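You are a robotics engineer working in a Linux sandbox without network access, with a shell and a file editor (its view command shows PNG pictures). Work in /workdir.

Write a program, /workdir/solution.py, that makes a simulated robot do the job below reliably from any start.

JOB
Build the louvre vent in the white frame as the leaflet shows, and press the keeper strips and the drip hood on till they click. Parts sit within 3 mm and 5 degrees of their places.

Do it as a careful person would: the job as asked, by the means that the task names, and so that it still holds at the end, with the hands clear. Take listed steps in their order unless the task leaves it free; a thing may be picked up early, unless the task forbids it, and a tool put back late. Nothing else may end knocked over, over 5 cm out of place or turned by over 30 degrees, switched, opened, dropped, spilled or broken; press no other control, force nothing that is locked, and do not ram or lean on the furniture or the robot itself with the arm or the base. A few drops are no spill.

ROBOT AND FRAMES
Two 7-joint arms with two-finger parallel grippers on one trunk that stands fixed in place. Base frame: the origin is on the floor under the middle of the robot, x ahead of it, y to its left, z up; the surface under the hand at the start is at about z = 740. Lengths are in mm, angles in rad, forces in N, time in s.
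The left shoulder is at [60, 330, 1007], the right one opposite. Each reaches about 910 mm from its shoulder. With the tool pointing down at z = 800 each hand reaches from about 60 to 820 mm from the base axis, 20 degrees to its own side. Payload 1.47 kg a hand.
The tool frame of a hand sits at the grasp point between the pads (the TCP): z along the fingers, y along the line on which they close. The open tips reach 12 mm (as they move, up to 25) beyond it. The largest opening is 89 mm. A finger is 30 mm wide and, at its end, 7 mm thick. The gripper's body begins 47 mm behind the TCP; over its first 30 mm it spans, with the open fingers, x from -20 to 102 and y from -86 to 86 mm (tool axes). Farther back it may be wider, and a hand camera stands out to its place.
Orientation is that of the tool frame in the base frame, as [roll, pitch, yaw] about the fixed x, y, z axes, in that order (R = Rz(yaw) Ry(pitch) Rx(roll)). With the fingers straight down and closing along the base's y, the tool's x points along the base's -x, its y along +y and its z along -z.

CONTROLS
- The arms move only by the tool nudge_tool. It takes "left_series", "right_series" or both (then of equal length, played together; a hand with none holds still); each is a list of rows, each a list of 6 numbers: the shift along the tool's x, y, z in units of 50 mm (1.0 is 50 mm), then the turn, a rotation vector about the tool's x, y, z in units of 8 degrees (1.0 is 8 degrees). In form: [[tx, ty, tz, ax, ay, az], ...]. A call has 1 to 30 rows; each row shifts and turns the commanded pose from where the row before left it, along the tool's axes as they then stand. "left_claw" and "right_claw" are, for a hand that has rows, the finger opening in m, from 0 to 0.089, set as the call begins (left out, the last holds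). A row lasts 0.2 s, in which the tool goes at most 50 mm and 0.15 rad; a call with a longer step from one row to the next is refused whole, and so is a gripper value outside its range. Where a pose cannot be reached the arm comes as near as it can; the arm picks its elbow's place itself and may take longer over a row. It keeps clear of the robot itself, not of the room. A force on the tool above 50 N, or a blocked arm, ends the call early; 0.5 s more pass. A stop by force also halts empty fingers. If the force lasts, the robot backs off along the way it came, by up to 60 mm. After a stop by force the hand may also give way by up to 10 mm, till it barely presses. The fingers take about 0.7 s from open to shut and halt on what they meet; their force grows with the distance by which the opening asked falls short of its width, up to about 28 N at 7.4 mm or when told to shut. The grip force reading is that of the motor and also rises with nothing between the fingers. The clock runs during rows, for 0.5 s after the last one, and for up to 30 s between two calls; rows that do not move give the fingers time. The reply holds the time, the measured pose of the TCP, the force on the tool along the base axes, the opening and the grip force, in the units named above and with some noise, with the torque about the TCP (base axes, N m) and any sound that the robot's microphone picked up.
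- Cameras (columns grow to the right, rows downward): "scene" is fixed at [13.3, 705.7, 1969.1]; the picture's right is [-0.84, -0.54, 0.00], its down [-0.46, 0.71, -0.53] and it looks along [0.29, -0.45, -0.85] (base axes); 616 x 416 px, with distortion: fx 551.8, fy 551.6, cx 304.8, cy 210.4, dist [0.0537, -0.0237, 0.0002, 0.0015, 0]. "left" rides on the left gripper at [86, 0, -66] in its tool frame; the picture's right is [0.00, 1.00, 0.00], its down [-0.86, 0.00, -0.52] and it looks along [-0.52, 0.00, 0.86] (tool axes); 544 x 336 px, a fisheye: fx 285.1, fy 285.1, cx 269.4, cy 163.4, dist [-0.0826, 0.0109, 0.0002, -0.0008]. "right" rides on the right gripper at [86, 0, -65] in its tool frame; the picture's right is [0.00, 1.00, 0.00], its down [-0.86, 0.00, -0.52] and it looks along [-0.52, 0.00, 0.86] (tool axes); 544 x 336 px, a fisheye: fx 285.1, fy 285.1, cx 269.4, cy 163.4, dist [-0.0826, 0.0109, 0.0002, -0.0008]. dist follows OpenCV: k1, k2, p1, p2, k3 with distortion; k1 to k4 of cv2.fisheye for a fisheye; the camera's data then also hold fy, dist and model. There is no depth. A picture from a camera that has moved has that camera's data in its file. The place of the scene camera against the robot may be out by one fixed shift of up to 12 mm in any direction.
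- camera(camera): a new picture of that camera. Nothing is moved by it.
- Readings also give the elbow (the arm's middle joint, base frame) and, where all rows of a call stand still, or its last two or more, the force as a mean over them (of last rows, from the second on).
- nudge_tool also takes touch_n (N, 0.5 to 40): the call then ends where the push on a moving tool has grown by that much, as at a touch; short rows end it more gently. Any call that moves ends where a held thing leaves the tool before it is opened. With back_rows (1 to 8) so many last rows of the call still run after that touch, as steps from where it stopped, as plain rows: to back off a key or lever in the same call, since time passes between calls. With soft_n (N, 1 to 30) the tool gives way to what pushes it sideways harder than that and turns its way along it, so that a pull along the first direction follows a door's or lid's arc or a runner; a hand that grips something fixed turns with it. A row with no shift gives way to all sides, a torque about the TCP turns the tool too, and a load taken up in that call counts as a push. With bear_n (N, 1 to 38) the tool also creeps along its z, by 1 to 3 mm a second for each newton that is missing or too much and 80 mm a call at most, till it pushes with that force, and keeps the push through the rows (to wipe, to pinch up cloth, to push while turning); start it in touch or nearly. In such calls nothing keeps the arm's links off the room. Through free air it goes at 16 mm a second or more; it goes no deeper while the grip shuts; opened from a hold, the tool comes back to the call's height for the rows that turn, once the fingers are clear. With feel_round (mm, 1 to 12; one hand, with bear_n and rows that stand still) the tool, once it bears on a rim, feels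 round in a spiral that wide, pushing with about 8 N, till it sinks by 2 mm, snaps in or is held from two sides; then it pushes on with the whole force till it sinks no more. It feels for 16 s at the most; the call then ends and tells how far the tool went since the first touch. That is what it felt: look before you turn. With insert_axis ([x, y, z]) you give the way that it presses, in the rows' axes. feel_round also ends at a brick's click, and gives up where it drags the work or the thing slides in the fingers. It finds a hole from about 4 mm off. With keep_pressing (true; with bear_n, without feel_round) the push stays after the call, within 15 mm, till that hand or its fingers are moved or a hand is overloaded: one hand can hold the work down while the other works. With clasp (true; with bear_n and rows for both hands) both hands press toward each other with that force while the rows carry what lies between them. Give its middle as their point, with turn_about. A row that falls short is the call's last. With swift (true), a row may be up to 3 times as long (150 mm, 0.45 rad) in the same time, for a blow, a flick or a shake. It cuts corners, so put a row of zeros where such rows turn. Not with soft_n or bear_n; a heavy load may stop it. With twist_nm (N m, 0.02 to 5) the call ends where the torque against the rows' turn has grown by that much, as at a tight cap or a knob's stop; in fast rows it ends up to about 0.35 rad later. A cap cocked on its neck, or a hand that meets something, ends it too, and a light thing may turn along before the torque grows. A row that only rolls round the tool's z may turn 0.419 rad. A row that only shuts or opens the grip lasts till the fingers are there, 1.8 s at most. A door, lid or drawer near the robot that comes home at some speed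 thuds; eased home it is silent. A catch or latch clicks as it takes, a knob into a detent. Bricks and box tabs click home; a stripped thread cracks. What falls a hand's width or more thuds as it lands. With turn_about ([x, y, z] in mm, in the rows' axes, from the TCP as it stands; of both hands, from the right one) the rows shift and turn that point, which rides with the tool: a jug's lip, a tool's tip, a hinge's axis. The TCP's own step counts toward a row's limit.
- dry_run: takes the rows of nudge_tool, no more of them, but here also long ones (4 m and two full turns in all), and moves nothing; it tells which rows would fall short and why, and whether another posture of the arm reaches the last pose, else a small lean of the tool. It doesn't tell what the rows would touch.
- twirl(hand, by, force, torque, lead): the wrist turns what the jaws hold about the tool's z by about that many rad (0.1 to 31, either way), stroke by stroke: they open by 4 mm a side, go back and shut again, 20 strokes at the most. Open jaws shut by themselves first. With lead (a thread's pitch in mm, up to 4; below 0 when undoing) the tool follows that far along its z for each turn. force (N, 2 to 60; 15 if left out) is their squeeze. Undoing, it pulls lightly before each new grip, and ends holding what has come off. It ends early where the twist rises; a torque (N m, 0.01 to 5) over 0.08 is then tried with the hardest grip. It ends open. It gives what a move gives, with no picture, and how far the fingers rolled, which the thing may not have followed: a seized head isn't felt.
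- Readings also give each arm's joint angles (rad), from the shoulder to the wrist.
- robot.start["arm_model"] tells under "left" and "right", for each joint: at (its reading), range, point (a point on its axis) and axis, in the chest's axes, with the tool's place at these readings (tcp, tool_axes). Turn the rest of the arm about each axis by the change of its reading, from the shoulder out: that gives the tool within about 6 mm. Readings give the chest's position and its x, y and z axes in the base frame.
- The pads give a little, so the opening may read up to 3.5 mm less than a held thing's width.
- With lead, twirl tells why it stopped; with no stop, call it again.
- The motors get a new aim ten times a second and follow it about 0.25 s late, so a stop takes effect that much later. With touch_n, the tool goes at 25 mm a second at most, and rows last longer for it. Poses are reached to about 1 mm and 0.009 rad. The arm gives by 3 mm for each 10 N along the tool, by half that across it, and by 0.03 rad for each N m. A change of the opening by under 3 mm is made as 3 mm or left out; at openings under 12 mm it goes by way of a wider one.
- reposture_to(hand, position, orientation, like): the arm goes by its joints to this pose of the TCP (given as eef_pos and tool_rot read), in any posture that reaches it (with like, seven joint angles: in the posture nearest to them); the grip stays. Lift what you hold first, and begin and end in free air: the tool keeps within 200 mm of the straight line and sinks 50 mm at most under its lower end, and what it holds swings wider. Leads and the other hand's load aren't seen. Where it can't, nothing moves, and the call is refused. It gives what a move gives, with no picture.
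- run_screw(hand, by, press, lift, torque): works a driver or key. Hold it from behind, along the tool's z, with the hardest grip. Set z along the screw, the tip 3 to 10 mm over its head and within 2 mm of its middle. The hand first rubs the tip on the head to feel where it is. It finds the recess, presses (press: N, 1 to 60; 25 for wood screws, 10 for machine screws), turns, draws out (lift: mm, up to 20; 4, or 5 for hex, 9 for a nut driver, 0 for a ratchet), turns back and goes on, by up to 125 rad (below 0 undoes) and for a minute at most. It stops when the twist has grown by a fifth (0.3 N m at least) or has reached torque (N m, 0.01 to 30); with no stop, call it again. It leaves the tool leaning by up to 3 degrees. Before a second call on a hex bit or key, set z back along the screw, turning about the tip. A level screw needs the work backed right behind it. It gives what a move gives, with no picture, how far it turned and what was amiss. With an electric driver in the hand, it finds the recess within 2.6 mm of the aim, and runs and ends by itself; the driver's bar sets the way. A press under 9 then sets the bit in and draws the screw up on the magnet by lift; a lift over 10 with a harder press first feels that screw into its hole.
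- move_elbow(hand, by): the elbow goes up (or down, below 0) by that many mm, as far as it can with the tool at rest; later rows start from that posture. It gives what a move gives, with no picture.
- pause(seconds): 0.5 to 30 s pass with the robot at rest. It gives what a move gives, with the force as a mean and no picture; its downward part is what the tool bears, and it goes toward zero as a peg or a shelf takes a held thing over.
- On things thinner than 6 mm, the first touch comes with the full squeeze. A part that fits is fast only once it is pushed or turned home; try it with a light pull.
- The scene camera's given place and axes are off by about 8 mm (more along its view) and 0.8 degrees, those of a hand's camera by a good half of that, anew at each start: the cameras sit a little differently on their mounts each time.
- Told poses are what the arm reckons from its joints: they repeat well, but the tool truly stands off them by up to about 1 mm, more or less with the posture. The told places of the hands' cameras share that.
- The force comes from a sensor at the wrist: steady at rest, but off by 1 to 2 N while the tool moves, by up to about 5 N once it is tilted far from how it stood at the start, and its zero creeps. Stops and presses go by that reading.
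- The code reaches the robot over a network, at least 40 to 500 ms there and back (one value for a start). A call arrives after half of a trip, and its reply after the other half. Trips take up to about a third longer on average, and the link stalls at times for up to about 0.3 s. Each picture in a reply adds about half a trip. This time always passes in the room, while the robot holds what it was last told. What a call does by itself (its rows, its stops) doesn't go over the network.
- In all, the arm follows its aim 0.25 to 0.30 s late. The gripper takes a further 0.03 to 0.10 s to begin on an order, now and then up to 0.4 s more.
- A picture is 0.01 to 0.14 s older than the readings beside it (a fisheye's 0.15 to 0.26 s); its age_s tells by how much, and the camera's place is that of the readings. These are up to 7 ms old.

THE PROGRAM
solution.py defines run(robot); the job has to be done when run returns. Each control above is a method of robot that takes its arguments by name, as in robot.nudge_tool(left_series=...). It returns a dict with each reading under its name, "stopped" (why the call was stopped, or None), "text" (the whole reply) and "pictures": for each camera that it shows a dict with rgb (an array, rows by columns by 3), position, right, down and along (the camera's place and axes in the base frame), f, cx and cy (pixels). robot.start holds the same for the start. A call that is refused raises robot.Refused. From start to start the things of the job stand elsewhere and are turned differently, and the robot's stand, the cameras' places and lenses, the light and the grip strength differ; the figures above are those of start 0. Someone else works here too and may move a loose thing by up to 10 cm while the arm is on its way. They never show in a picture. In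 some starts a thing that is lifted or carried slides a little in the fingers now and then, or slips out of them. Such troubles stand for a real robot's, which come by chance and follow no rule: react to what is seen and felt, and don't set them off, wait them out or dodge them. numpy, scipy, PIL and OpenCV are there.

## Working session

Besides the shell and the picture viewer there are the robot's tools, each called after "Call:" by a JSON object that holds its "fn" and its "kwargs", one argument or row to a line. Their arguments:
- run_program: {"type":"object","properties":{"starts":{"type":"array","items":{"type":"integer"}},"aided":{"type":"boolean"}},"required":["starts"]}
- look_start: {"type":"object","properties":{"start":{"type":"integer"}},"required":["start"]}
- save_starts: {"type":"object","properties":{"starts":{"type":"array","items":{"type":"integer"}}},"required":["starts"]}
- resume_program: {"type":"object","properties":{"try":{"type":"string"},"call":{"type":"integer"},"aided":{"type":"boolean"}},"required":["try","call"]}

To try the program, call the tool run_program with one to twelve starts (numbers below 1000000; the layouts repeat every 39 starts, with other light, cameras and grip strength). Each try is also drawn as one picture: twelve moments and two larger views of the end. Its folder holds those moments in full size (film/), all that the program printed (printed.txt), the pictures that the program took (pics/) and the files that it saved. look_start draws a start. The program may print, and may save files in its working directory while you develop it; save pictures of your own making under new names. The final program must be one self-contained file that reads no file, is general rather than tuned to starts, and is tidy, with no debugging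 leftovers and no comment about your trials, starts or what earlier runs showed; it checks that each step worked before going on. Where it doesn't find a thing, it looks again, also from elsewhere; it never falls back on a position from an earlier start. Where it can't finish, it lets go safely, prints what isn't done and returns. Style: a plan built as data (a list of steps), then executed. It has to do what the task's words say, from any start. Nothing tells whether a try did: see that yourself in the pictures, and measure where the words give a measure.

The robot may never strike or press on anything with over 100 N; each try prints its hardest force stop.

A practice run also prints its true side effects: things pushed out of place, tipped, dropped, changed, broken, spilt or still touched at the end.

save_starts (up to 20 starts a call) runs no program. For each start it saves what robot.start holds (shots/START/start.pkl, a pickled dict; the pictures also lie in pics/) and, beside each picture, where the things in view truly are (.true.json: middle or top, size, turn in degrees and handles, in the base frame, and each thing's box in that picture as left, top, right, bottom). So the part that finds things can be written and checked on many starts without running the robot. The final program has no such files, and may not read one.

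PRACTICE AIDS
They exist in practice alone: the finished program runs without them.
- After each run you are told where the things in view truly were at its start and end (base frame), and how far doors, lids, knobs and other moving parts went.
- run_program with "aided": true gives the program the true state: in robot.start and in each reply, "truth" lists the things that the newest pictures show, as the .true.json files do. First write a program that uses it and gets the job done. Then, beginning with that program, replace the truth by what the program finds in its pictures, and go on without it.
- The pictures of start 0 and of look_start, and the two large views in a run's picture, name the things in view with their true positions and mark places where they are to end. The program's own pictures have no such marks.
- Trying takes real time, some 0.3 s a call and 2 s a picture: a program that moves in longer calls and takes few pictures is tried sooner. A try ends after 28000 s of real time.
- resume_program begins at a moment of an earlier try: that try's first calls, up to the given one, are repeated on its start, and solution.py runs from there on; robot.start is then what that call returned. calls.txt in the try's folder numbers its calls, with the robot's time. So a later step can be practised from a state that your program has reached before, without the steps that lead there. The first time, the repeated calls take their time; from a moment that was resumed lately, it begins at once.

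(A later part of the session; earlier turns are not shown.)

Call:
{"fn": "run_program", "kwargs": {
  "starts": [227,213,212,214,233,229,230,225,222,217,224,228]
}}

```text
start 227: the program ran to its end; ended at 1138 s after 582 calls; force stops 0; side effects: none; picture: runs/052_start227/film.png
truly, at the start (base frame, mm): insect screen middle [593.0, -279.0, 748.0], turned 147.0 degrees; black slat comb middle [631.0, -26.0, 767.0], turned -90.0 degrees; black slat comb middle [631.0, -78.0, 767.0], turned -90.0 degrees; louvre slat middle [531.0, 405.0, 764.0], turned -90.0 degrees; louvre slat middle [561.0, 405.0, 764.0], turned -90.0 degrees; louvre slat middle [591.0, 405.0, 764.0], turned -90.0 degrees; louvre slat middle [621.0, 405.0, 764.0], turned -90.0 degrees; louvre slat middle [651.0, 405.0, 764.0], turned -90.0 degrees; louvre slat middle [681.0, 405.0, 764.0], turned -90.0 degrees; louvre slat middle [711.0, 405.0, 764.0], turned -90.0 degrees; white keeper strip middle [766.0, 430.0, 746.0], turned -4.0 degrees; white keeper strip middle [917.0, 471.0, 746.0], turned -84.0 degrees; drip hood middle [818.0, -29.0, 747.0], turned 75.0 degrees
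truly, at the end (base frame, mm): insect screen middle [667.0, 135.0, 761.0], turned 90.0 degrees; black slat comb middle [667.0, 223.0, 776.0], turned -90.0 degrees; black slat comb middle [667.0, 46.0, 776.0], turned -90.0 degrees; louvre slat middle [616.0, 134.0, 779.0], turned 90.0 degrees; louvre slat middle [643.0, 135.0, 779.0], turned 90.0 degrees; louvre slat middle [724.0, 134.0, 779.0], turned -90.0 degrees; louvre slat middle [670.0, 134.0, 779.0], turned 90.0 degrees; louvre slat middle [697.0, 136.0, 779.0], turned 90.0 degrees; louvre slat middle [751.0, 135.0, 779.0], turned 90.0 degrees; louvre slat middle [589.0, 134.0, 779.0], turned -90.0 degrees; white keeper strip middle [667.0, 46.0, 803.0], turned -90.0 degrees; white keeper strip middle [667.0, 223.0, 803.0], turned -90.0 degrees; drip hood middle [782.0, 135.0, 796.0], turned -90.0 degrees
truly, parts that move: mailer right inner wall turns from 90 (shut) to 0 (open) degrees: 0 at the start, 0 to 0 on the way, 0 at the end
The louvre vent is built.

start 213: the program ran to its end; ended at 980 s after 548 calls; force stops 0; side effects: none; picture: runs/052_start213/film.png
truly, at the start (base frame, mm): insect screen middle [480.0, -329.0, 748.0], turned -179.0 degrees; black slat comb middle [639.0, -242.0, 763.0], turned 172.0 degrees; black slat comb middle [760.0, -132.0, 763.0], turned 6.0 degrees; louvre slat middle [431.0, 305.0, 764.0], turned -90.0 degrees; louvre slat middle [461.0, 305.0, 764.0], turned -90.0 degrees; louvre slat middle [491.0, 305.0, 764.0], turned -90.0 degrees; louvre slat middle [521.0, 305.0, 764.0], turned -90.0 degrees; louvre slat middle [551.0, 305.0, 764.0], turned -90.0 degrees; louvre slat middle [581.0, 305.0, 764.0], turned -90.0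 degrees; louvre slat middle [611.0, 305.0, 764.0], turned -90.0 degrees; white keeper strip middle [802.0, 321.0, 746.0], turned -102.0 degrees; white keeper strip middle [753.0, 145.0, 746.0], turned -12.0 degrees; drip hood middle [706.0, -262.0, 747.0], turned -86.0 degrees
truly, at the end (base frame, mm): insect screen middle [566.0, 36.0, 761.0], turned -90.0 degrees; black slat comb middle [567.0, 123.0, 776.0], turned -90.0 degrees; black slat comb middle [567.0, -53.0, 776.0], turned -90.0 degrees; louvre slat middle [597.0, 36.0, 779.0], turned 90.0 degrees; louvre slat middle [624.0, 35.0, 779.0], turned -90.0 degrees; louvre slat middle [516.0, 36.0, 779.0], turned -90.0 degrees; louvre slat middle [651.0, 36.0, 779.0], turned -90.0 degrees; louvre slat middle [570.0, 36.0, 779.0], turned -90.0 degrees; louvre slat middle [543.0, 36.0, 779.0], turned -90.0 degrees; louvre slat middle [489.0, 35.0, 779.0], turned 90.0 degrees; white keeper strip middle [567.0, 123.0, 803.0], turned -90.0 degrees; white keeper strip middle [567.0, -53.0, 803.0], turned -90.0 degrees; drip hood middle [682.0, 35.0, 796.0], turned -90.0 degrees; label middle [579.0, 565.0, 815.0], turned -90.0 degrees; mailer right front ear middle [436.0, 770.0, 741.0], turned to -0.0 degrees (shut 90.0, open 0.0); mailer right inner wall middle [521.0, 697.0, 741.0], turned to 0.0 degrees (shut 90.0, open 0.0)
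truly, parts that move: mailer right front ear turns from 90 (shut) to 0 (open) degrees: -0 at the start, -0 to -0 on the way, -0 at the end; mailer right inner wall turns from 90 (shut) to 0 (open) degrees: 0 at the start, 0 to 0 on the way, 0 at the end
The louvre vent is built.

start 212: the program ran to its end; ended at 913 s after 521 calls; force stops 0; side effects: none; picture: runs/052_start212/film.png
truly, at the start (base frame, mm): insect screen middle [471.0, -361.0, 748.0], turned -12.0 degrees; black slat comb middle [531.0, -126.0, 767.0], turned -90.0 degrees; black slat comb middle [620.0, -258.0, 763.0], turned 165.0 degrees; louvre slat middle [431.0, 305.0, 764.0], turned -90.0 degrees; louvre slat middle [461.0, 305.0, 764.0], turned -90.0 degrees; louvre slat middle [491.0, 305.0, 764.0], turned -90.0 degrees; louvre slat middle [521.0, 305.0, 764.0], turned -90.0 degrees; louvre slat middle [551.0, 305.0, 764.0], turned -90.0 degrees; louvre slat middle [581.0, 305.0, 764.0], turned -90.0 degrees; louvre slat middle [611.0, 305.0, 764.0], turned -90.0 degrees; white keeper strip middle [680.0, 299.0, 746.0], turned -15.0 degrees; white keeper strip middle [716.0, 27.0, 746.0], turned 177.0 degrees; drip hood middle [738.0, -255.0, 747.0], turned 100.0 degrees
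truly, at the end (base frame, mm): insect screen middle [567.0, 35.0, 761.0], turned 90.0 degrees; black slat comb middle [566.0, -53.0, 776.0], turned -90.0 degrees; black slat comb middle [566.0, 123.0, 776.0], turned -90.0 degrees; louvre slat middle [596.0, 35.0, 779.0], turned 90.0 degrees; louvre slat middle [623.0, 36.0, 779.0], turned -90.0 degrees; louvre slat middle [542.0, 36.0, 779.0], turned -90.0 degrees; louvre slat middle [650.0, 34.0, 779.0], turned 90.0 degrees; louvre slat middle [569.0, 35.0, 779.0], turned 90.0 degrees; louvre slat middle [488.0, 34.0, 779.0], turned 90.0 degrees; louvre slat middle [515.0, 34.0, 779.0], turned 90.0 degrees; white keeper strip middle [566.0, 123.0, 803.0], turned -90.0 degrees; white keeper strip middle [566.0, -53.0, 803.0], turned -90.0 degrees; drip hood middle [682.0, 35.0, 796.0], turned -90.0 degrees; label middle [579.0, 565.0, 815.0], turned -90.0 degrees; mailer right front ear middle [437.0, 770.0, 741.0], turned to -0.0 degrees (shut 90.0, open 0.0); mailer right inner wall middle [521.0, 697.0, 741.0], turned to 0.0 degrees (shut 90.0, open 0.0)
truly, parts that move: mailer right front ear turns from 90 (shut) to 0 (open) degrees: -0 at the start, -0 to -0 on the way, -0 at the end; mailer right inner wall turns from 90 (shut) to 0 (open) degrees: 0 at the start, 0 to 0 on the way, 0 at the end; mailer right wall top turns from 90 (shut) to 0 (open) degrees: 0 at the start, 0 to 0 on the way, 0 at the end
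The louvre vent is built.

start 214: the program ran to its end; ended at 924 s after 547 calls; force stops 0; side effects: none; picture: runs/052_start214/film.png
truly, at the start (base frame, mm): insect screen middle [552.0, -389.0, 748.0], turned -151.0 degrees; black slat comb middle [581.0, -126.0, 767.0], turned -90.0 degrees; black slat comb middle [581.0, -178.0, 767.0], turned -90.0 degrees; louvre slat middle [481.0, 305.0, 764.0], turned -90.0 degrees; louvre slat middle [511.0, 305.0, 764.0], turned -90.0 degrees; louvre slat middle [541.0, 305.0, 764.0], turned -90.0 degrees; louvre slat middle [571.0, 305.0, 764.0], turned -90.0 degrees; louvre slat middle [601.0, 305.0, 764.0], turned -90.0 degrees; louvre slat middle [631.0, 305.0, 764.0], turned -90.0 degrees; louvre slat middle [661.0, 305.0, 764.0], turned -90.0 degrees; white keeper strip middle [706.0, 286.0, 746.0], turned 0.0 degrees; white keeper strip middle [798.0, 307.0, 746.0], turned -180.0 degrees; drip hood middle [852.0, -291.0, 747.0], turned -157.0 degrees; mailer right front ear middle [487.0, 770.0, 741.0], turned to -0.0 degrees (shut 90.0, open 0.0); label middle [629.0, 565.0, 815.0], turned -90.0 degrees; mailer right inner wall middle [571.0, 697.0, 741.0], turned to 0.0 degrees (shut 90.0, open 0.0)
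truly, at the end (base frame, mm): insect screen middle [616.0, 36.0, 761.0], turned -90.0 degrees; black slat comb middle [617.0, 123.0, 776.0], turned -90.0 degrees; black slat comb middle [617.0, -54.0, 776.0], turned -90.0 degrees; louvre slat middle [566.0, 35.0, 779.0], turned -90.0 degrees; louvre slat middle [620.0, 35.0, 779.0], turned -90.0 degrees; louvre slat middle [701.0, 34.0, 779.0], turned 90.0 degrees; louvre slat middle [674.0, 34.0, 779.0], turned 90.0 degrees; louvre slat middle [647.0, 34.0, 779.0], turned 90.0 degrees; louvre slat middle [593.0, 34.0, 779.0], turned 90.0 degrees; louvre slat middle [539.0, 35.0, 779.0], turned -90.0 degrees; white keeper strip middle [617.0, -54.0, 803.0], turned -90.0 degrees; white keeper strip middle [617.0, 123.0, 803.0], turned 90.0 degrees; drip hood middle [732.0, 35.0, 796.0], turned -90.0 degrees; label middle [629.0, 565.0, 815.0], turned -90.0 degrees; mailer right front ear middle [487.0, 770.0, 741.0], turned to -0.0 degrees (shut 90.0, open 0.0)
truly, parts that move: mailer right front ear turns from 90 (shut) to 0 (open) degrees: -0 at the start, -0 to -0 on the way, -0 at the end; mailer right inner wall turns from 90 (shut) to 0 (open) degrees: 0 at the start, 0 to 0 on the way, 0 at the end
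The louvre vent is built.

start 233: the program ran to its end; ended at 1047 s after 572 calls; force stops 0; side effects: none; picture: runs/052_start233/film.png
truly, at the start (base frame, mm): insect screen middle [590.0, -326.0, 748.0], turned -175.0 degrees; black slat comb middle [631.0, -126.0, 767.0], turned -90.0 degrees; black slat comb middle [631.0, -178.0, 767.0], turned -90.0 degrees; louvre slat middle [531.0, 305.0, 764.0], turned -90.0 degrees; louvre slat middle [561.0, 305.0, 764.0], turned -90.0 degrees; louvre slat middle [591.0, 305.0, 764.0], turned -90.0 degrees; louvre slat middle [621.0, 305.0, 764.0], turned -90.0 degrees; louvre slat middle [651.0, 305.0, 764.0], turned -90.0 degrees; louvre slat middle [681.0, 305.0, 764.0], turned -90.0 degrees; louvre slat middle [711.0, 305.0, 764.0], turned -90.0 degrees; white keeper strip middle [766.0, 370.0, 746.0], turned -171.0 degrees; white keeper strip middle [891.0, 238.0, 746.0], turned 17.0 degrees; drip hood middle [738.0, -293.0, 747.0], turned 92.0 degrees; mailer right front ear middle [537.0, 770.0, 741.0], turned to -0.0 degrees (shut 90.0, open 0.0)
truly, at the end (base frame, mm): insect screen middle [666.0, 35.0, 761.0], turned 90.0 degrees; black slat comb middle [667.0, 123.0, 776.0], turned -90.0 degrees; black slat comb middle [666.0, -54.0, 776.0], turned -90.0 degrees; louvre slat middle [696.0, 36.0, 779.0], turned -90.0 degrees; louvre slat middle [750.0, 36.0, 779.0], turned 90.0 degrees; louvre slat middle [723.0, 35.0, 779.0], turned 90.0 degrees; louvre slat middle [669.0, 34.0, 779.0], turned 90.0 degrees; louvre slat middle [588.0, 34.0, 779.0], turned 90.0 degrees; louvre slat middle [642.0, 35.0, 779.0], turned -90.0 degrees; louvre slat middle [615.0,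 35.0, 779.0], turned -90.0 degrees; white keeper strip middle [666.0, -54.0, 803.0], turned -90.0 degrees; white keeper strip middle [667.0, 123.0, 803.0], turned 90.0 degrees; drip hood middle [782.0, 35.0, 796.0], turned -90.0 degrees
truly, parts that move: mailer right front ear turns from 90 (shut) to 0 (open) degrees: -0 at the start, -0 to -0 on the way, -0 at the end; mailer right inner wall turns from 90 (shut) to 0 (open) degrees: 0 at the start, 0 to 0 on the way, 0 at the end
The louvre vent is built.

start 229: the program ran to its end; ended at 962 s after 518 calls; force stops 0; side effects: none; picture: runs/052_start229/film.png
truly, at the start (base frame, mm): insect screen middle [520.0, -470.0, 748.0], turned 1.0 degrees; black slat comb middle [581.0, -226.0, 767.0], turned -90.0 degrees; black slat comb middle [581.0, -278.0, 767.0], turned -90.0 degrees; louvre slat middle [481.0, 205.0, 764.0], turned -90.0 degrees; louvre slat middle [511.0, 205.0, 764.0], turned -90.0 degrees; louvre slat middle [541.0, 205.0, 764.0], turned -90.0 degrees; louvre slat middle [571.0, 205.0, 764.0], turned -90.0 degrees; louvre slat middle [601.0, 205.0, 764.0], turned -90.0 degrees; louvre slat middle [631.0, 205.0, 764.0], turned -90.0 degrees; louvre slat middle [661.0, 205.0, 764.0], turned -90.0 degrees; white keeper strip middle [710.0, 230.0, 746.0], turned -4.0 degrees; white keeper strip middle [886.0, 193.0, 746.0], turned -71.0 degrees; drip hood middle [733.0, -370.0, 747.0], turned -6.0 degrees; label middle [629.0, 465.0, 815.0], turned -90.0 degrees
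truly, at the end (base frame, mm): insect screen middle [617.0, -64.0, 761.0], turned -90.0 degrees; black slat comb middle [617.0, 23.0, 776.0], turned -90.0 degrees; black slat comb middle [616.0, -154.0, 776.0], turned -90.0 degrees; louvre slat middle [700.0, -66.0, 779.0], turned 90.0 degrees; louvre slat middle [646.0, -65.0, 779.0], turned 90.0 degrees; louvre slat middle [673.0, -66.0, 779.0], turned -90.0 degrees; louvre slat middle [619.0, -66.0, 779.0], turned 90.0 degrees; louvre slat middle [565.0, -65.0, 779.0], turned -90.0 degrees; louvre slat middle [538.0, -64.0, 779.0], turned 90.0 degrees; louvre slat middle [592.0, -65.0, 779.0], turned -90.0 degrees; white keeper strip middle [616.0, -154.0, 803.0], turned 90.0 degrees; white keeper strip middle [617.0, 23.0, 803.0], turned -90.0 degrees; drip hood middle [732.0, -65.0, 796.0], turned -90.0 degrees; mailer right front ear middle [487.0, 670.0, 741.0], turned to -0.0 degrees (shut 90.0, open 0.0); label middle [629.0, 465.0, 815.0], turned -90.0 degrees; mailer right inner wall middle [571.0, 597.0, 741.0], turned to 0.0 degrees (shut 90.0, open 0.0)
truly, parts that move: mailer right front ear turns from 90 (shut) to 0 (open) degrees: -0 at the start, -0 to -0 on the way, -0 at the end; mailer right inner wall turns from 90 (shut) to 0 (open) degrees: 0 at the start, 0 to 0 on the way, 0 at the end
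The louvre vent is built.

start 230: the program ran to its end; ended at 1002 s after 513 calls; force stops 0; side effects: none; picture: runs/052_start230/film.png
truly, at the start (base frame, mm): insect screen middle [553.0, -338.0, 748.0], turned -92.0 degrees; black slat comb middle [581.0, -176.0, 767.0], turned -90.0 degrees; black slat comb middle [581.0, -228.0, 767.0], turned -90.0 degrees; louvre slat middle [481.0, 255.0, 764.0], turned -90.0 degrees; louvre slat middle [511.0, 255.0, 764.0], turned -90.0 degrees; louvre slat middle [541.0, 255.0, 764.0], turned -90.0 degrees; louvre slat middle [571.0, 255.0, 764.0], turned -90.0 degrees; louvre slat middle [601.0, 255.0, 764.0], turned -90.0 degrees; louvre slat middle [631.0, 255.0, 764.0], turned -90.0 degrees; louvre slat middle [661.0, 255.0, 764.0], turned -90.0 degrees; white keeper strip middle [707.0, 243.0, 746.0], turned -8.0 degrees; white keeper strip middle [779.0, 239.0, 746.0], turned -11.0 degrees; drip hood middle [797.0, -233.0, 747.0], turned 20.0 degrees; label middle [629.0, 515.0, 815.0], turned -90.0 degrees
truly, at the end (base frame, mm): insect screen middle [617.0, -15.0, 761.0], turned 90.0 degrees; black slat comb middle [616.0, 73.0, 776.0], turned -90.0 degrees; black slat comb middle [617.0, -104.0, 776.0], turned -90.0 degrees; louvre slat middle [619.0, -15.0, 779.0], turned 90.0 degrees; louvre slat middle [565.0, -15.0, 779.0], turned -90.0 degrees; louvre slat middle [646.0, -14.0, 779.0], turned -90.0 degrees; louvre slat middle [673.0, -15.0, 779.0], turned -90.0 degrees; louvre slat middle [700.0, -15.0, 779.0], turned 90.0 degrees; louvre slat middle [538.0, -15.0, 779.0], turned -90.0 degrees; louvre slat middle [592.0, -15.0, 779.0], turned -90.0 degrees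; white keeper strip middle [617.0, -104.0, 803.0], turned 90.0 degrees; white keeper strip middle [616.0, 73.0, 803.0], turned 90.0 degrees; drip hood middle [732.0, -15.0, 796.0], turned -90.0 degrees; mailer right front ear middle [487.0, 720.0, 741.0], turned to -0.0 degrees (shut 90.0, open 0.0); label middle [629.0, 515.0, 815.0], turned -90.0 degrees; mailer right inner wall middle [571.0, 647.0, 741.0], turned to 0.0 degrees (shut 90.0, open 0.0)
truly, parts that move: mailer right front ear turns from 90 (shut) to 0 (open) degrees: -0 at the start, -0 to -0 on the way, -0 at the end; mailer right inner wall turns from 90 (shut) to 0 (open) degrees: 0 at the start, 0 to 0 on the way, 0 at the end
The louvre vent is built.

start 225: the program ran to its end; ended at 900 s after 517 calls; force stops 0; side effects: none; picture: runs/052_start225/film.png
truly, at the start (base frame, mm): insect screen middle [556.0, -429.0, 748.0], turned 137.0 degrees; black slat comb middle [769.0, -168.0, 763.0], turned -6.0 degrees; black slat comb middle [581.0, -278.0, 767.0], turned -90.0 degrees; louvre slat middle [481.0, 205.0, 764.0], turned -90.0 degrees; louvre slat middle [511.0, 205.0, 764.0], turned -90.0 degrees; louvre slat middle [541.0, 205.0, 764.0], turned -90.0 degrees; louvre slat middle [571.0, 205.0, 764.0], turned -90.0 degrees; louvre slat middle [601.0, 205.0, 764.0], turned -90.0 degrees; louvre slat middle [631.0, 205.0, 764.0], turned -90.0 degrees; louvre slat middle [661.0, 205.0, 764.0], turned -90.0 degrees; white keeper strip middle [716.0, 261.0, 746.0], turned 4.0 degrees; white keeper strip middle [785.0, 207.0, 746.0], turned -2.0 degrees; drip hood middle [747.0, -384.0, 747.0], turned 109.0 degrees; label middle [629.0, 465.0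, 815.0], turned -90.0 degrees; label feeder middle [667.0, 465.0, 777.0], turned -90.0 degrees
truly, at the end (base frame, mm): insect screen middle [616.0, -66.0, 761.0], turned 90.0 degrees; black slat comb middle [617.0, 24.0, 776.0], turned -90.0 degrees; black slat comb middle [616.0, -154.0, 776.0], turned -90.0 degrees; louvre slat middle [701.0, -64.0, 779.0], turned -90.0 degrees; louvre slat middle [647.0, -65.0, 779.0], turned 90.0 degrees; louvre slat middle [566.0, -65.0, 779.0], turned -90.0 degrees; louvre slat middle [539.0, -64.0, 779.0], turned 90.0 degrees; louvre slat middle [674.0, -64.0, 779.0], turned -90.0 degrees; louvre slat middle [593.0, -64.0, 779.0], turned 90.0 degrees; louvre slat middle [620.0, -66.0, 779.0], turned -90.0 degrees; white keeper strip middle [616.0, -154.0, 803.0], turned 90.0 degrees; white keeper strip middle [617.0, 24.0, 803.0], turned 90.0 degrees; drip hood middle [732.0, -65.0, 796.0], turned -90.0 degrees; mailer right front ear middle [487.0, 670.0, 741.0], turned to -0.0 degrees (shut 90.0, open 0.0); label middle [629.0, 465.0, 815.0], turned -90.0 degrees; mailer right inner wall middle [571.0, 597.0, 741.0], turned to 0.0 degrees (shut 90.0, open 0.0)
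truly, parts that move: mailer right front ear turns from 90 (shut) to 0 (open) degrees: -0 at the start, -0 to -0 on the way, -0 at the end; mailer right inner wall turns from 90 (shut) to 0 (open) degrees: 0 at the start, 0 to 0 on the way, 0 at the end; mailer right outer wall turns from 90 (shut) to 0 (open) degrees: 0 at the start, 0 to 0 on the way, 0 at the end
The louvre vent is built.

start 222: the program ran to its end; ended at 963 s after 539 calls; force stops 0; side effects: none; picture: runs/052_start222/film.png
truly, at the start (base frame, mm): insect screen middle [514.0, -388.0, 748.0], turned 125.0 degrees; black slat comb middle [531.0, -126.0, 767.0], turned -90.0 degrees; black slat comb middle [531.0, -178.0, 767.0], turned -90.0 degrees; louvre slat middle [431.0, 305.0, 764.0], turned -90.0 degrees; louvre slat middle [461.0, 305.0, 764.0], turned -90.0 degrees; louvre slat middle [491.0, 305.0, 764.0], turned -90.0 degrees; louvre slat middle [521.0, 305.0, 764.0], turned -90.0 degrees; louvre slat middle [551.0, 305.0, 764.0], turned -90.0 degrees; louvre slat middle [581.0, 305.0, 764.0], turned -90.0 degrees; louvre slat middle [611.0, 305.0, 764.0], turned -90.0 degrees; white keeper strip middle [665.0, 322.0, 746.0], turned -3.0 degrees; white keeper strip middle [818.0, 394.0, 746.0], turned -13.0 degrees; drip hood middle [782.0, -321.0, 747.0], turned -13.0 degrees
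truly, at the end (base frame, mm): insect screen middle [567.0, 35.0, 761.0], turned -90.0 degrees; black slat comb middle [567.0, -54.0, 776.0], turned -90.0 degrees; black slat comb middle [566.0, 123.0, 776.0], turned -90.0 degrees; louvre slat middle [542.0, 34.0, 779.0], turned 90.0 degrees; louvre slat middle [596.0, 34.0, 779.0], turned -90.0 degrees; louvre slat middle [650.0, 34.0, 779.0], turned -90.0 degrees; louvre slat middle [623.0, 34.0, 779.0], turned -90.0 degrees; louvre slat middle [569.0, 34.0, 779.0], turned -90.0 degrees; louvre slat middle [515.0, 35.0, 779.0], turned -90.0 degrees; louvre slat middle [488.0, 36.0, 779.0], turned 90.0 degrees; white keeper strip middle [566.0, 123.0, 803.0], turned -90.0 degrees; white keeper strip middle [567.0, -54.0, 803.0], turned -90.0 degrees; drip hood middle [682.0, 35.0, 796.0], turned -90.0 degrees; label middle [579.0, 565.0, 815.0], turned -90.0 degrees; mailer right front ear middle [437.0, 770.0, 741.0], turned to -0.0 degrees (shut 90.0, open 0.0); mailer right inner wall middle [521.0, 697.0, 741.0], turned to 0.0 degrees (shut 90.0, open 0.0)
truly, parts that move: mailer right front ear turns from 90 (shut) to 0 (open) degrees: -0 at the start, -0 to -0 on the way, -0 at the end; mailer right inner wall turns from 90 (shut) to 0 (open) degrees: 0 at the start, 0 to 0 on the way, 0 at the end; mailer right lid wing turns from 90 (shut) to 0 (open) degrees: 0 at the start, 0 to 0 on the way, 0 at the end
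The louvre vent is built.

start 217: the program ran to its end; ended at 1434 s after 676 calls; force stops 0; side effects: none; picture: runs/052_start217/film.png
truly, at the start (base frame, mm): insect screen middle [531.0, -286.0, 748.0], turned -119.0 degrees; black slat comb middle [531.0, -26.0, 767.0], turned -90.0 degrees; black slat comb middle [531.0, -78.0, 767.0], turned -90.0 degrees; louvre slat middle [431.0, 405.0, 764.0], turned -90.0 degrees; louvre slat middle [461.0, 405.0, 764.0], turned -90.0 degrees; louvre slat middle [491.0, 405.0, 764.0], turned -90.0 degrees; louvre slat middle [521.0, 405.0, 764.0], turned -90.0 degrees; louvre slat middle [551.0, 405.0, 764.0], turned -90.0 degrees; louvre slat middle [581.0, 405.0, 764.0], turned -90.0 degrees; louvre slat middle [611.0, 405.0, 764.0], turned -90.0 degrees; white keeper strip middle [386.0, 514.0, 746.0], turned -2.0 degrees; white keeper strip middle [722.0, 334.0, 746.0], turned -166.0 degrees; drip hood middle [756.0, 42.0, 747.0], turned 79.0 degrees; label middle [579.0, 665.0, 815.0], turned -90.0 degrees; label feeder middle [617.0, 665.0, 777.0], turned -90.0 degrees; leaflet middle [918.0, 38.0, 873.0], turned -85.0 degrees
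truly, at the end (base frame, mm): insect screen middle [566.0, 134.0, 761.0], turned -90.0 degrees; black slat comb middle [567.0, 223.0, 776.0], turned -90.0 degrees; black slat comb middle [567.0, 46.0, 776.0], turned -90.0 degrees; louvre slat middle [516.0, 135.0, 779.0], turned -90.0 degrees; louvre slat middle [651.0, 135.0, 779.0], turned -90.0 degrees; louvre slat middle [624.0, 135.0, 779.0], turned -90.0 degrees; louvre slat middle [570.0, 136.0, 779.0], turned 90.0 degrees; louvre slat middle [597.0, 134.0, 779.0], turned 90.0 degrees; louvre slat middle [543.0, 134.0, 779.0], turned 90.0 degrees; louvre slat middle [489.0, 134.0, 779.0], turned -90.0 degrees; white keeper strip middle [567.0, 46.0, 803.0], turned 90.0 degrees; white keeper strip middle [567.0, 223.0, 803.0], turned -90.0 degrees; drip hood middle [682.0, 135.0, 796.0], turned -90.0 degrees; label middle [579.0, 665.0, 815.0], turned -90.0 degrees
truly, parts that move: mailer right inner wall turns from 90 (shut) to 0 (open) degrees: 0 at the start, 0 to 0 on the way, 0 at the end
The louvre vent is built.

start 224: the program ran to its end; ended at 1169 s after 579 calls; force stops 0; side effects: none; picture: runs/052_start224/film.png
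truly, at the start (base frame, mm): insect screen middle [724.0, -432.0, 748.0], turned -72.0 degrees; black slat comb middle [400.0, -44.0, 763.0], turned 168.0 degrees; black slat comb middle [460.0, -314.0, 763.0], turned 26.0 degrees; louvre slat middle [431.0, 205.0, 764.0], turned -90.0 degrees; louvre slat middle [461.0, 205.0, 764.0], turned -90.0 degrees; louvre slat middle [491.0, 205.0, 764.0], turned -90.0 degrees; louvre slat middle [521.0, 205.0, 764.0], turned -90.0 degrees; louvre slat middle [551.0, 205.0, 764.0], turned -90.0 degrees; louvre slat middle [581.0, 205.0, 764.0], turned -90.0 degrees; louvre slat middle [611.0, 205.0, 764.0], turned -90.0 degrees; white keeper strip middle [697.0, 227.0, 746.0], turned 18.0 degrees; white keeper strip middle [732.0, -10.0, 746.0], turned 178.0 degrees; drip hood middle [704.0, -227.0, 747.0], turned 60.0 degrees; label middle [579.0, 465.0, 815.0], turned -90.0 degrees; label feeder middle [617.0, 465.0, 777.0], turned -90.0 degrees
truly, at the end (base frame, mm): insect screen middle [566.0, -65.0, 761.0], turned -90.0 degrees; black slat comb middle [567.0, 23.0, 776.0], turned -90.0 degrees; black slat comb middle [567.0, -154.0, 776.0], turned -90.0 degrees; louvre slat middle [516.0, -65.0, 779.0], turned -90.0 degrees; louvre slat middle [651.0, -65.0, 779.0], turned -90.0 degrees; louvre slat middle [597.0, -66.0, 779.0], turned 90.0 degrees; louvre slat middle [543.0, -65.0, 779.0], turned 90.0 degrees; louvre slat middle [570.0, -65.0, 779.0], turned -90.0 degrees; louvre slat middle [624.0, -66.0, 779.0], turned 90.0 degrees; louvre slat middle [489.0, -65.0, 779.0], turned -90.0 degrees; white keeper strip middle [567.0, 23.0, 803.0], turned 90.0 degrees; white keeper strip middle [567.0, -154.0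, 803.0], turned -90.0 degrees; drip hood middle [682.0, -65.0, 796.0], turned -90.0 degrees; mailer right front ear middle [437.0, 670.0, 741.0], turned to -0.0 degrees (shut 90.0, open 0.0); label middle [579.0, 465.0, 815.0], turned -90.0 degrees; mailer right inner wall middle [521.0, 597.0, 741.0], turned to 0.0 degrees (shut 90.0, open 0.0)
truly, parts that move: mailer right front ear turns from 90 (shut) to 0 (open) degrees: -0 at the start, -0 to -0 on the way, -0 at the end; mailer right inner wall turns from 90 (shut) to 0 (open) degrees: 0 at the start, 0 to 0 on the way, 0 at the end; mailer right wall top turns from 90 (shut) to 0 (open) degrees: 0 at the start, 0 to 0 on the way, 0 at the end
The louvre vent is built.

start 228: the program ran to its end; ended at 853 s after 509 calls; force stops 0; side effects: none; picture: runs/052_start228/film.png
truly, at the start (base frame, mm): insect screen middle [555.0, -430.0, 748.0], turned 77.0 degrees; black slat comb middle [547.0, -300.0, 763.0], turned -91.0 degrees; black slat comb middle [581.0, -228.0, 767.0], turned -90.0 degrees; louvre slat middle [481.0, 255.0, 764.0], turned -90.0 degrees; louvre slat middle [511.0, 255.0, 764.0], turned -90.0 degrees; louvre slat middle [541.0, 255.0, 764.0], turned -90.0 degrees; louvre slat middle [571.0, 255.0, 764.0], turned -90.0 degrees; louvre slat middle [601.0, 255.0, 764.0], turned -90.0 degrees; louvre slat middle [631.0, 255.0, 764.0], turned -90.0 degrees; louvre slat middle [661.0, 255.0, 764.0], turned -90.0 degrees; white keeper strip middle [709.0, 128.0, 746.0], turned 87.0 degrees; white keeper strip middle [806.0, 286.0, 746.0], turned -106.0 degrees; drip hood middle [726.0, -268.0, 747.0], turned -89.0 degrees
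truly, at the end (base frame, mm): insect screen middle [616.0, -15.0, 761.0], turned 90.0 degrees; black slat comb middle [617.0, 73.0, 776.0], turned -90.0 degrees; black slat comb middle [617.0, -104.0, 776.0], turned -90.0 degrees; louvre slat middle [593.0, -16.0, 779.0], turned 90.0 degrees; louvre slat middle [674.0, -15.0, 779.0], turned -90.0 degrees; louvre slat middle [701.0, -15.0, 779.0], turned -90.0 degrees; louvre slat middle [620.0, -16.0, 779.0], turned 90.0 degrees; louvre slat middle [647.0, -16.0, 779.0], turned 90.0 degrees; louvre slat middle [566.0, -15.0, 779.0], turned -90.0 degrees; louvre slat middle [539.0, -15.0, 779.0], turned -90.0 degrees; white keeper strip middle [617.0, 73.0, 803.0], turned 90.0 degrees; white keeper strip middle [617.0, -104.0, 803.0], turned -90.0 degrees; drip hood middle [732.0, -15.0, 796.0], turned -90.0 degrees; mailer right front ear middle [487.0, 720.0, 741.0], turned to -0.0 degrees (shut 90.0, open 0.0); label middle [629.0, 515.0, 815.0], turned -90.0 degrees; mailer right inner wall middle [571.0, 647.0, 741.0], turned to 0.0 degrees (shut 90.0, open 0.0)
truly, parts that move: mailer right front ear turns from 90 (shut) to 0 (open) degrees: -0 at the start, -0 to -0 on the way, -0 at the end; mailer right inner wall turns from 90 (shut) to 0 (open) degrees: 0 at the start, 0 to 0 on the way, 0 at the end
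The louvre vent is built.
```

```bash
cd /workdir; cat tmp/tl.sh; for d in runs/052_start*; do echo "== $d"; grep -E "TROUBLE|STOP|REFUSED|find_again|confirm False|thud|HANDOVER|lead_in -> [-0-9]|hunt|other posture" $d/log.txt | cut -c1-190 | head -24; done
```

```text
#!/bin/bash
# tl.sh RUN_startS N : last N notable lines
grep "DROP\|find_again\|TROUBLE\| plan \|STOP\|sight_load\|handed\|picked\|thud" runs/$1/log.txt | sed -E 's/ +/ /g; s/astray //; s/merit //' | cut -c1-165 | tail -$2
== runs/052_start212
 15     other posture [ 0.19  0.08 -0.28  1.64 -0.07  1.68  2.79] [ 0.07  0.08 -0.15  1.65 -0.08  1.68  2.8 ]
 43     other posture [ 0.6   0.05  0.25  2.18 -0.55  0.68 -1.9 ] [ 0.5   0.05  0.35  2.19 -0.56  0.68 -1.89]
 86     other posture [-0.01 -0.06 -0.06  2.4  -0.01  0.81 -1.43] [-0.14 -0.06  0.07  2.39  0.    0.81 -1.44]
 90     other posture [-0.02 -0.06 -0.06  2.39 -0.01  0.81  0.14] [-0.18 -0.06  0.11  2.39  0.01  0.81  0.13]
214     other posture [ 0.2  -0.12 -0.13  2.41 -0.02  0.85 -1.49] [ 0.31 -0.12 -0.24  2.41 -0.04  0.84 -1.48]
293     other posture [-0.19 -0.02  0.25  2.3   0.01  0.86  0.05] [ 0.   -0.02  0.06  2.31  0.01  0.85  0.06]
297     other posture [-0.2  -0.02  0.26  2.31  0.01  0.86 -1.52] [ 0.02 -0.02  0.04  2.31  0.    0.85 -1.51]
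359     other posture [ 1.33 -0.01 -0.92  2.09 -0.44  0.92  0.73] [ 1.2  -0.01 -0.79  2.09 -0.44  0.92  0.73]
360     other posture [ 0.76 -0.02 -0.03  2.45 -1.07  0.45  0.09] [ 1.3  -0.03 -0.56  2.45 -1.09  0.47  0.1 ]
== runs/052_start213
 15     other posture [ 0.19  0.08 -0.28  1.64 -0.07  1.68  2.79] [ 0.07  0.09 -0.15  1.64 -0.08  1.69  2.8 ]
 62     other posture [ 0.63 -0.08  0.1   2.35 -0.51  0.6  -2.03] [ 0.49 -0.08  0.24  2.35 -0.49  0.59 -2.05]
338     other posture [-0.18 -0.02  0.24  2.31  0.01  0.86  0.05] [ 0.09 -0.02 -0.03  2.3   0.    0.86  0.06]
342     other posture [-0.26 -0.02  0.32  2.31  0.01  0.86 -1.52] [ 0.1  -0.02 -0.04  2.31 -0.    0.86 -1.51]
349     other posture [ 0.57  0.05  0.11  2.38 -1.09  0.43  0.06] [ 0.39  0.06  0.29  2.38 -1.1   0.43  0.07]
359     other posture [ 0.49  0.11  0.17  2.36 -1.16  0.41  0.11] [ 0.38  0.11  0.28  2.35 -1.17  0.42  0.12]
392     other posture [ 0.13  0.05  0.26  2.29 -0.02  0.81  1.98] [ 0.3   0.05  0.1   2.29 -0.01  0.8   1.97]
== runs/052_start214
 62     other posture [ 0.78  0.04 -0.11  2.22 -0.48  0.59 -2.11] [ 0.52  0.04  0.15  2.22 -0.5   0.59 -2.09]
189     other posture [-0.01  0.13  0.06  2.12 -0.01  0.89  1.62] [ 0.1   0.13 -0.05  2.12  0.01  0.89  1.61]
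328     other posture [-0.05 -0.05  0.11  2.34  0.01  0.85 -1.52] [ 0.14 -0.05 -0.09  2.34 -0.01  0.85 -1.51]
492   hunt 7s [445, 445, 445, 373, 373, 373]
492  find_again True drip hood [ 463.7 -281.3  747.1] tilt 0 pitch -0 astray False merit 2.00 
== runs/052_start217
  8     other posture [ 0.08 -0.06  0.32  1.77 -0.06  1.25 -2.72] [-0.06 -0.06  0.46  1.77 -0.05  1.25 -2.72]
 15     other posture [ 0.19  0.08 -0.28  1.64 -0.07  1.68  2.79] [ 0.07  0.08 -0.15  1.65 -0.08  1.68  2.8 ]
187     other posture [-0.13 -0.1  -0.06  2.39 -0.01  0.85 -1.75] [ 0.   -0.1  -0.18  2.39 -0.03  0.85 -1.73]
276     STOP stopped in row 3 (left hand): the held thing left the tool; the commanded pose is now the measured one
276    TROUBLE in pick_up the left hand was stopped: stopped in row 3 (left hand): the held thing left the tool; the commanded pose is now the measured one
280     other posture [ 0.05  0.03 -0.22  2.11  0.11  1.01 -1.8 ] [-0.07  0.03 -0.09  2.12  0.1   1.   -1.79]
289     other posture [-0.03  0.03 -0.13  2.13 -0.1   0.98  1.47] [-0.23  0.03  0.07  2.12 -0.11  0.98  1.48]
294   hunt 4s [193, 193, 193, 193, 193, 159]
294  find_again True slat [521.3 404.7 763.7] tilt 0 pitch 0 astray False merit 2.00 
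351     other posture [-1.   -0.02  1.13  2.12 -0.37  0.79  0.47] [-0.9  -0.02  1.03  2.13 -0.37  0.79  0.47]
362     other posture [-0.72  0.05  1.1   2.47 -1.33  0.26  0.04] [-0.59  0.04  0.96  2.47 -1.32  0.25  0.04]
517     STOP stopped (left hand): the held thing left the tool; the commanded pose is now the measured one
517    TROUBLE in swing_to the left hand was stopped: stopped (left hand): the held thing left the tool; the commanded pose is now the measured one
534   hunt 5s [173, 173, 172, 154, 141, 124]
534  find_again True drip hood [ 497.9 -107.9  747.1] tilt 0 pitch -0 astray False merit 2.00 
534  plan (497.9 -108.0 739.7|-178.1) right grasp(41 -0 26|lean 0 -0|yaw -0) w25 HANDOVER grasp(-57 0 13|lean -15 -0|yaw 180) 6.3s
548    TROUBLE in pick_up the part is not in the fingers
565   hunt 6s [438, 433, 405, 388, 386, 371]
565  find_again True drip hood [494.4 -73.5 773.9] tilt 83 pitch -0 astray True merit 2.00 
565  plan (494.5 -80.8 773.1|-180.0) right grasp(-23 13 7|lean -0 90|yaw -180) w15 HANDOVER grasp(45 -0 10|lean 0 -0|yaw -0) 5.3s
575    TROUBLE in hand_over the part is not in the fingers
576     heard: thud F [0.4 0.4 0. ]
592   hunt 6s [490, 490, 390, 389, 293, 176]
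592  find_again True drip hood [412.2  -3.2 744.1] tilt 140 pitch 0 astray True merit 2.00 
== runs/052_start222
 15     other posture [ 0.19  0.08 -0.28  1.64 -0.07  1.68  2.79] [ 0.09  0.08 -0.17  1.64 -0.08  1.68  2.8 ]
301     other posture [ 0.58  0.11  0.06  2.31 -1.08  0.41  0.01] [ 0.47  0.12  0.17  2.31 -1.1   0.41  0.02]
319     other posture [ 0.72  0.03 -0.43  2.48 -1.29  0.16 -0.04] [ 0.49  0.03 -0.2   2.48 -1.31  0.17 -0.02]
373     other posture [ 0.45  0.05 -0.05  2.02 -0.43  0.93  0.73] [ 0.32  0.04  0.09  2.03 -0.44  0.93  0.73]
374     other posture [ 0.77 -0.02 -0.04  2.45 -1.07  0.45  0.09] [ 0.47 -0.02  0.27  2.45 -1.07  0.46  0.1 ]
== runs/052_start224
 15     other posture [ 0.19  0.08 -0.28  1.64 -0.07  1.68  2.79] [ 0.08  0.09 -0.16  1.64 -0.08  1.69  2.8 ]
189     other posture [ 0.02 -0.06  0.28  2.35  0.02  0.85 -1.29] [ 0.13 -0.06  0.17  2.35  0.01  0.85 -1.28]
472  lead_in -> 99.98222997962941 [-0.29  1.12  1.95] F [ 0.1 -0.2  3. ]
488  lead_in -> 9.991130708744777 [-0.49  0.53  1.78] F [-0.4 -0.3  1. ]
== runs/052_start225
 15     other posture [ 0.19  0.08 -0.28  1.64 -0.07  1.68  2.79] [ 0.05  0.08 -0.13  1.65 -0.08  1.68  2.81]
 43     other posture [-0.07 -0.02  0.65  2.3  -0.44  0.54 -2.21] [ 0.05 -0.02  0.54  2.29 -0.45  0.54 -2.2 ]
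== runs/052_start227
 15     other posture [ 0.19  0.08 -0.28  1.64 -0.07  1.68  2.79] [ 0.06  0.08 -0.14  1.64 -0.08  1.68  2.81]
334     other posture [ 0.02  0.    0.09  2.12 -0.41  0.77  0.45] [ 0.14  0.   -0.03  2.12 -0.41  0.77  0.45]
== runs/052_start228
 15     other posture [ 0.19  0.08 -0.28  1.64 -0.07  1.68  2.79] [ 0.09  0.08 -0.17  1.65 -0.08  1.68  2.8 ]
119     other posture [-0.29 -0.02  0.35  2.35 -0.03  0.55  0.11] [-0.17 -0.02  0.23  2.35 -0.04  0.55  0.12]
294     other posture [ 0.28 -0.03 -0.1   2.32 -0.    0.86  0.18] [ 0.47 -0.03 -0.29  2.32 -0.02  0.86  0.19]
298     other posture [ 0.25 -0.03 -0.07  2.32 -0.    0.86  1.75] [ 0.41 -0.04 -0.23  2.32 -0.01  0.85  1.75]
305     other posture [-0.23  0.02  0.68  2.08 -0.4   0.87  0.73] [-0.11  0.02  0.56  2.08 -0.41  0.88  0.73]
== runs/052_start229
 15     other posture [ 0.19  0.08 -0.28  1.64 -0.07  1.68  2.79] [ 0.08  0.08 -0.16  1.64 -0.08  1.68  2.8 ]
 43     other posture [ 0.45 -0.04  0.14  2.32 -0.46  0.54 -2.18] [ 0.31 -0.04  0.29  2.32 -0.46  0.55 -2.19]
== runs/052_start230
 15     other posture [ 0.19  0.08 -0.28  1.64 -0.07  1.68  2.79] [ 0.08  0.09 -0.16  1.64 -0.08  1.69  2.81]
318     other posture [ 0.31  0.06 -0.14  2.21  0.01  0.87  0.15] [ 0.41  0.06 -0.25  2.22  0.02  0.87  0.15]
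== runs/052_start233
 15     other posture [ 0.19  0.08 -0.28  1.64 -0.07  1.68  2.79] [ 0.07  0.08 -0.14  1.65 -0.08  1.68  2.8 ]
450    TROUBLE in close_on something keeps the hand from the keeper strip
467   hunt 6s [399, 399, 399, 399, 399, 334]
467  find_again True keeper strip [799.1 307.6 746.1] tilt 0 pitch 0 astray False merit 2.00 
```

```bash
cd /workdir; grep -v "other posture" runs/052_start217/log.txt | awk '$1>=480' | cut -c1-220; echo; grep -v "other posture" runs/052_start233/log.txt | awk '$1>=425 && $1<=490' | cut -c1-220; echo; grep -v "other posture" runs/052_start214/log.txt | awk '$1>=455 && $1<=500' | cut -c1-220
```

```text
483   stroke 0 N short 0.1 [-0.   0.  12.4]
483 == press the drip hood onto the far wall t 972.7
483  plan (755.6 42.2 739.7|79.5) right grasp(-7 0 29|lean -45 0|yaw -0) w25 (745.8 -219.8 739.7|79.5) > (386.8 -219.8 739.7|-180.0) 4.5s
489  confirm drip hood True [-0.2 -0.1  0.   0. ] sup [0.91 0.47 0.63 0.47 0.63 0.34 0.4 ] 0.90 166
502  slid to (387.5 -223.0 739.7|179.8) gap 24.8
502  plan (387.5 -223.0 739.7|179.8) left grasp(45 0 10|lean -0 -0|yaw 180) w25 lean 0 1.2s
508  confirm drip hood True [0.5  0.66 0.   0.78] sup [0.92 0.92 0.47 0.48 0.48 0.92 0.92] 0.75 123
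516  picked gap 24.4 grip 27.7
517     STOP stopped (left hand): the held thing left the tool; the commanded pose is now the measured one
517    TROUBLE in swing_to the left hand was stopped: stopped (left hand): the held thing left the tool; the commanded pose is now the measured one
518 == press the drip hood onto the far wall t 1071.3
534 search drip hood 5 0.5s 0.66(497.8 -108.2 739.7|-178.2) 0.36(497.3 -93.2 739.7|1.8)
534   hunt 5s [173, 173, 172, 154, 141, 124]
534  find_again True drip hood [ 497.9 -107.9  747.1] tilt 0 pitch -0 astray False merit 2.00 
534  plan (497.9 -108.0 739.7|-178.1) right grasp(41 -0 26|lean 0 -0|yaw -0) w25 HANDOVER grasp(-57 0 13|lean -15 -0|yaw 180) 6.3s
539  confirm drip hood True [-0.36 -0.14  0.   -0.  ] sup [0.87 0.42 0.87 0.49 0.53 0.87 0.87] 0.84 123
548    TROUBLE in pick_up the part is not in the fingers
549 == press the drip hood onto the far wall t 1143.8
565 search drip hood 5 0.4s 0.43(503.0 -72.1 739.7|0.3) 0.32(504.4 -87.3 739.7|-179.8)
565   hunt 6s [438, 433, 405, 388, 386, 371]
565  find_again True drip hood [494.4 -73.5 773.9] tilt 83 pitch -0 astray True merit 2.00 
565  plan (494.5 -80.8 773.1|-180.0) right grasp(-23 13 7|lean -0 90|yaw -180) w15 HANDOVER grasp(45 -0 10|lean 0 -0|yaw -0) 5.3s
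574  picked gap 15.2 grip 27.9
575    TROUBLE in hand_over the part is not in the fingers
576     heard: thud F [0.4 0.4 0. ]
576 == press the drip hood onto the far wall t 1201.0
592 search drip hood 5 0.6s 0.40(413.1 -2.4 739.7|138.6) 0.23(423.3 8.8 739.7|-41.7)
592   hunt 6s [490, 490, 390, 389, 293, 176]
592  find_again True drip hood [412.2  -3.2 744.1] tilt 140 pitch 0 astray True merit 2.00 
592  plan (409.0 -6.8 749.6|-41.8) right grasp(-23 -14 -8|lean -0 -40|yaw 180) w27 HANDOVER grasp(45 0 10|lean -0 -0|yaw 180) 7.2s
602  picked gap 27.1 grip 28.2
604    TROUBLE in hand_over the part is not in the fingers
605     heard: thud F [0.1 0.7 0.8]
605 == press the drip hood onto the far wall t 1275.4
621 search drip hood 5 0.4s 0.31(528.4 -157.9 739.7|133.1) 0.16(520.1 -170.9 739.7|-41.0)
621   hunt 5s [306, 306, 262, 261]
621  find_again True drip hood [ 523.  -164.3  752.1] tilt 90 pitch 0 astray True merit 2.00 
621  plan (517.6 -169.3 752.2|132.9) right grasp(0 13 7|lean 0 90|yaw -0) w15 HANDOVER grasp(-57 0 13|lean -15 -0|yaw 180) 5.6s
631  picked gap 14.9 grip 27.6
633     route 7 detour 6 [-0.99  1.22  1.74  2.17 -0.81  0.84 -2.65]
640  sight_load [ 0.42 -0.33 -0.14 -1.08  0.01  0.11] sup [0.44 0.86]  drip hood [473.4  -8.3 974.3] tilt 53 pitch -19
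644    both hold: F [ 1.   1.2 -0.4] [-2.7 -3.7  0.8] M [-0.04  0.09  0.21] [ 0.32 -0.2   0.18] gaps 14.9 24.8
646  handed over gap 24.8 load [-0.08  0.   -0.02  0.    0.    0.  ]
651  measure load [-0.08  0.06 -3.24 -0.32  3.23 -0.05] sup [0.7  0.63 0.56] gap 24.8
656    at [ 0.63 -0.31  0.02] F [-0.2 -0.3  0.3] M [ 10.  -0. -30.]
656  lead_in -> None [ 0.63 -0.31  0.02] F [-0.9 -1.4  1.1]
667     heard: snap F [-6.7  1.  26.4]
668    bear [  0.   0. -38.] 5 [[-8, 2, 18], [-8, 1, 23], [-7, 1, 26], [0, -1, 1]]
669   stroke 38 N short 1.4 [ 0.  -7.5 14.7]
674   stroke 0 N short 0.6 [ 0.  -7.5 14.7]
676 end: cpu 121 wall 773

427    at [0.16 0.05 1.36] F [-0.1  0.1  3. ] M [ 30.  60. -20.]
430     heard: snap F [-3.6  0.6 15.1]
431    bear [  0   0 -22] 4 [[-4, 0, 10], [-4, 1, 14], [-4, 1, 15], [0, 0, 1]]
431  lead_in -> None [0.3  0.05 0.4 ] F [ 0.5 -0.5  0.6]
440   stroke 0 N short -0.0 [-0.   0.  12.4]
440 == press a keeper strip onto the right comb t 800.7
440  plan (766.1 369.6 739.9|99.4) left grasp(2 -0 31|lean 15 -0|yaw -0) w19 lean 0 0.4s
445  confirm keeper strip True [-0.35  0.15  0.    0.  ] sup [0.94 0.46 0.94 0.46 0.34 0.94 0.94] 0.93 173
450    TROUBLE in close_on something keeps the hand from the keeper strip
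450 == press a keeper strip onto the right comb t 816.7
467 search keeper strip 5 0.2s 0.92(799.1 307.7 739.9|99.2)
467   hunt 6s [399, 399, 399, 399, 399, 334]
467  find_again True keeper strip [799.1 307.6 746.1] tilt 0 pitch 0 astray False merit 2.00 
467  plan (799.1 307.6 739.9|-80.8) left grasp(-7 0 29|lean -45 0|yaw -0) w20 (799.1 307.6 739.9|-55.8) 2.3s
471  confirm keeper strip True [-0.67  0.15 -0.   -0.01] sup [0.92 0.92 0.44 0.24 0.45 0.92 0.92] 0.92 169
480  slid to (800.0 307.6 739.9|-56.0) gap 19.2
480  plan (800.0 307.6 739.9|-56.0) left grasp(-3 0 32|lean -30 0|yaw -0) w19 lean 0 0.4s
485  confirm keeper strip True [-0.52 -0.45  0.   -0.  ] sup [0.91 0.91 0.43 0.25 0.43 0.91 0.91] 0.92 173

460  confirm drip hood True [ 0.84  0.19  0.   -0.  ] sup [0.88 0.47 0.88 0.47 0.48 0.88 0.88] 0.88 123
471  slid to (461.7 -286.9 739.8|-6.9) gap 20.1
471  plan (461.7 -286.9 739.8|-6.9) right grasp(0 0 26|lean 0 -0|yaw -0) w25 (436.9 -285.2 739.8|-0.1) 4.5s
477  confirm drip hood False [-0.  0.  0.  0.] sup [0.37 0.38 0.35 0.36 0.33 0.35 0.4 ] 0.34 123
492 search drip hood 5 0.9s 0.89(463.8 -281.2 739.8|-16.1) 0.46(459.6 -295.6 739.8|163.9)
492   hunt 7s [445, 445, 445, 373, 373, 373]
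492  find_again True drip hood [ 463.7 -281.3  747.1] tilt 0 pitch -0 astray False merit 2.00 
492  plan (463.8 -281.2 739.8|-16.1) right grasp(0 0 26|lean 0 -0|yaw -0) w25 (436.9 -285.2 739.8|-0.1) 4.1s
495  confirm drip hood True [ 0.07  0.6   0.   -0.  ] sup [0.82 0.82 0.49 0.38 0.49 0.34 0.82] 0.76 123
```

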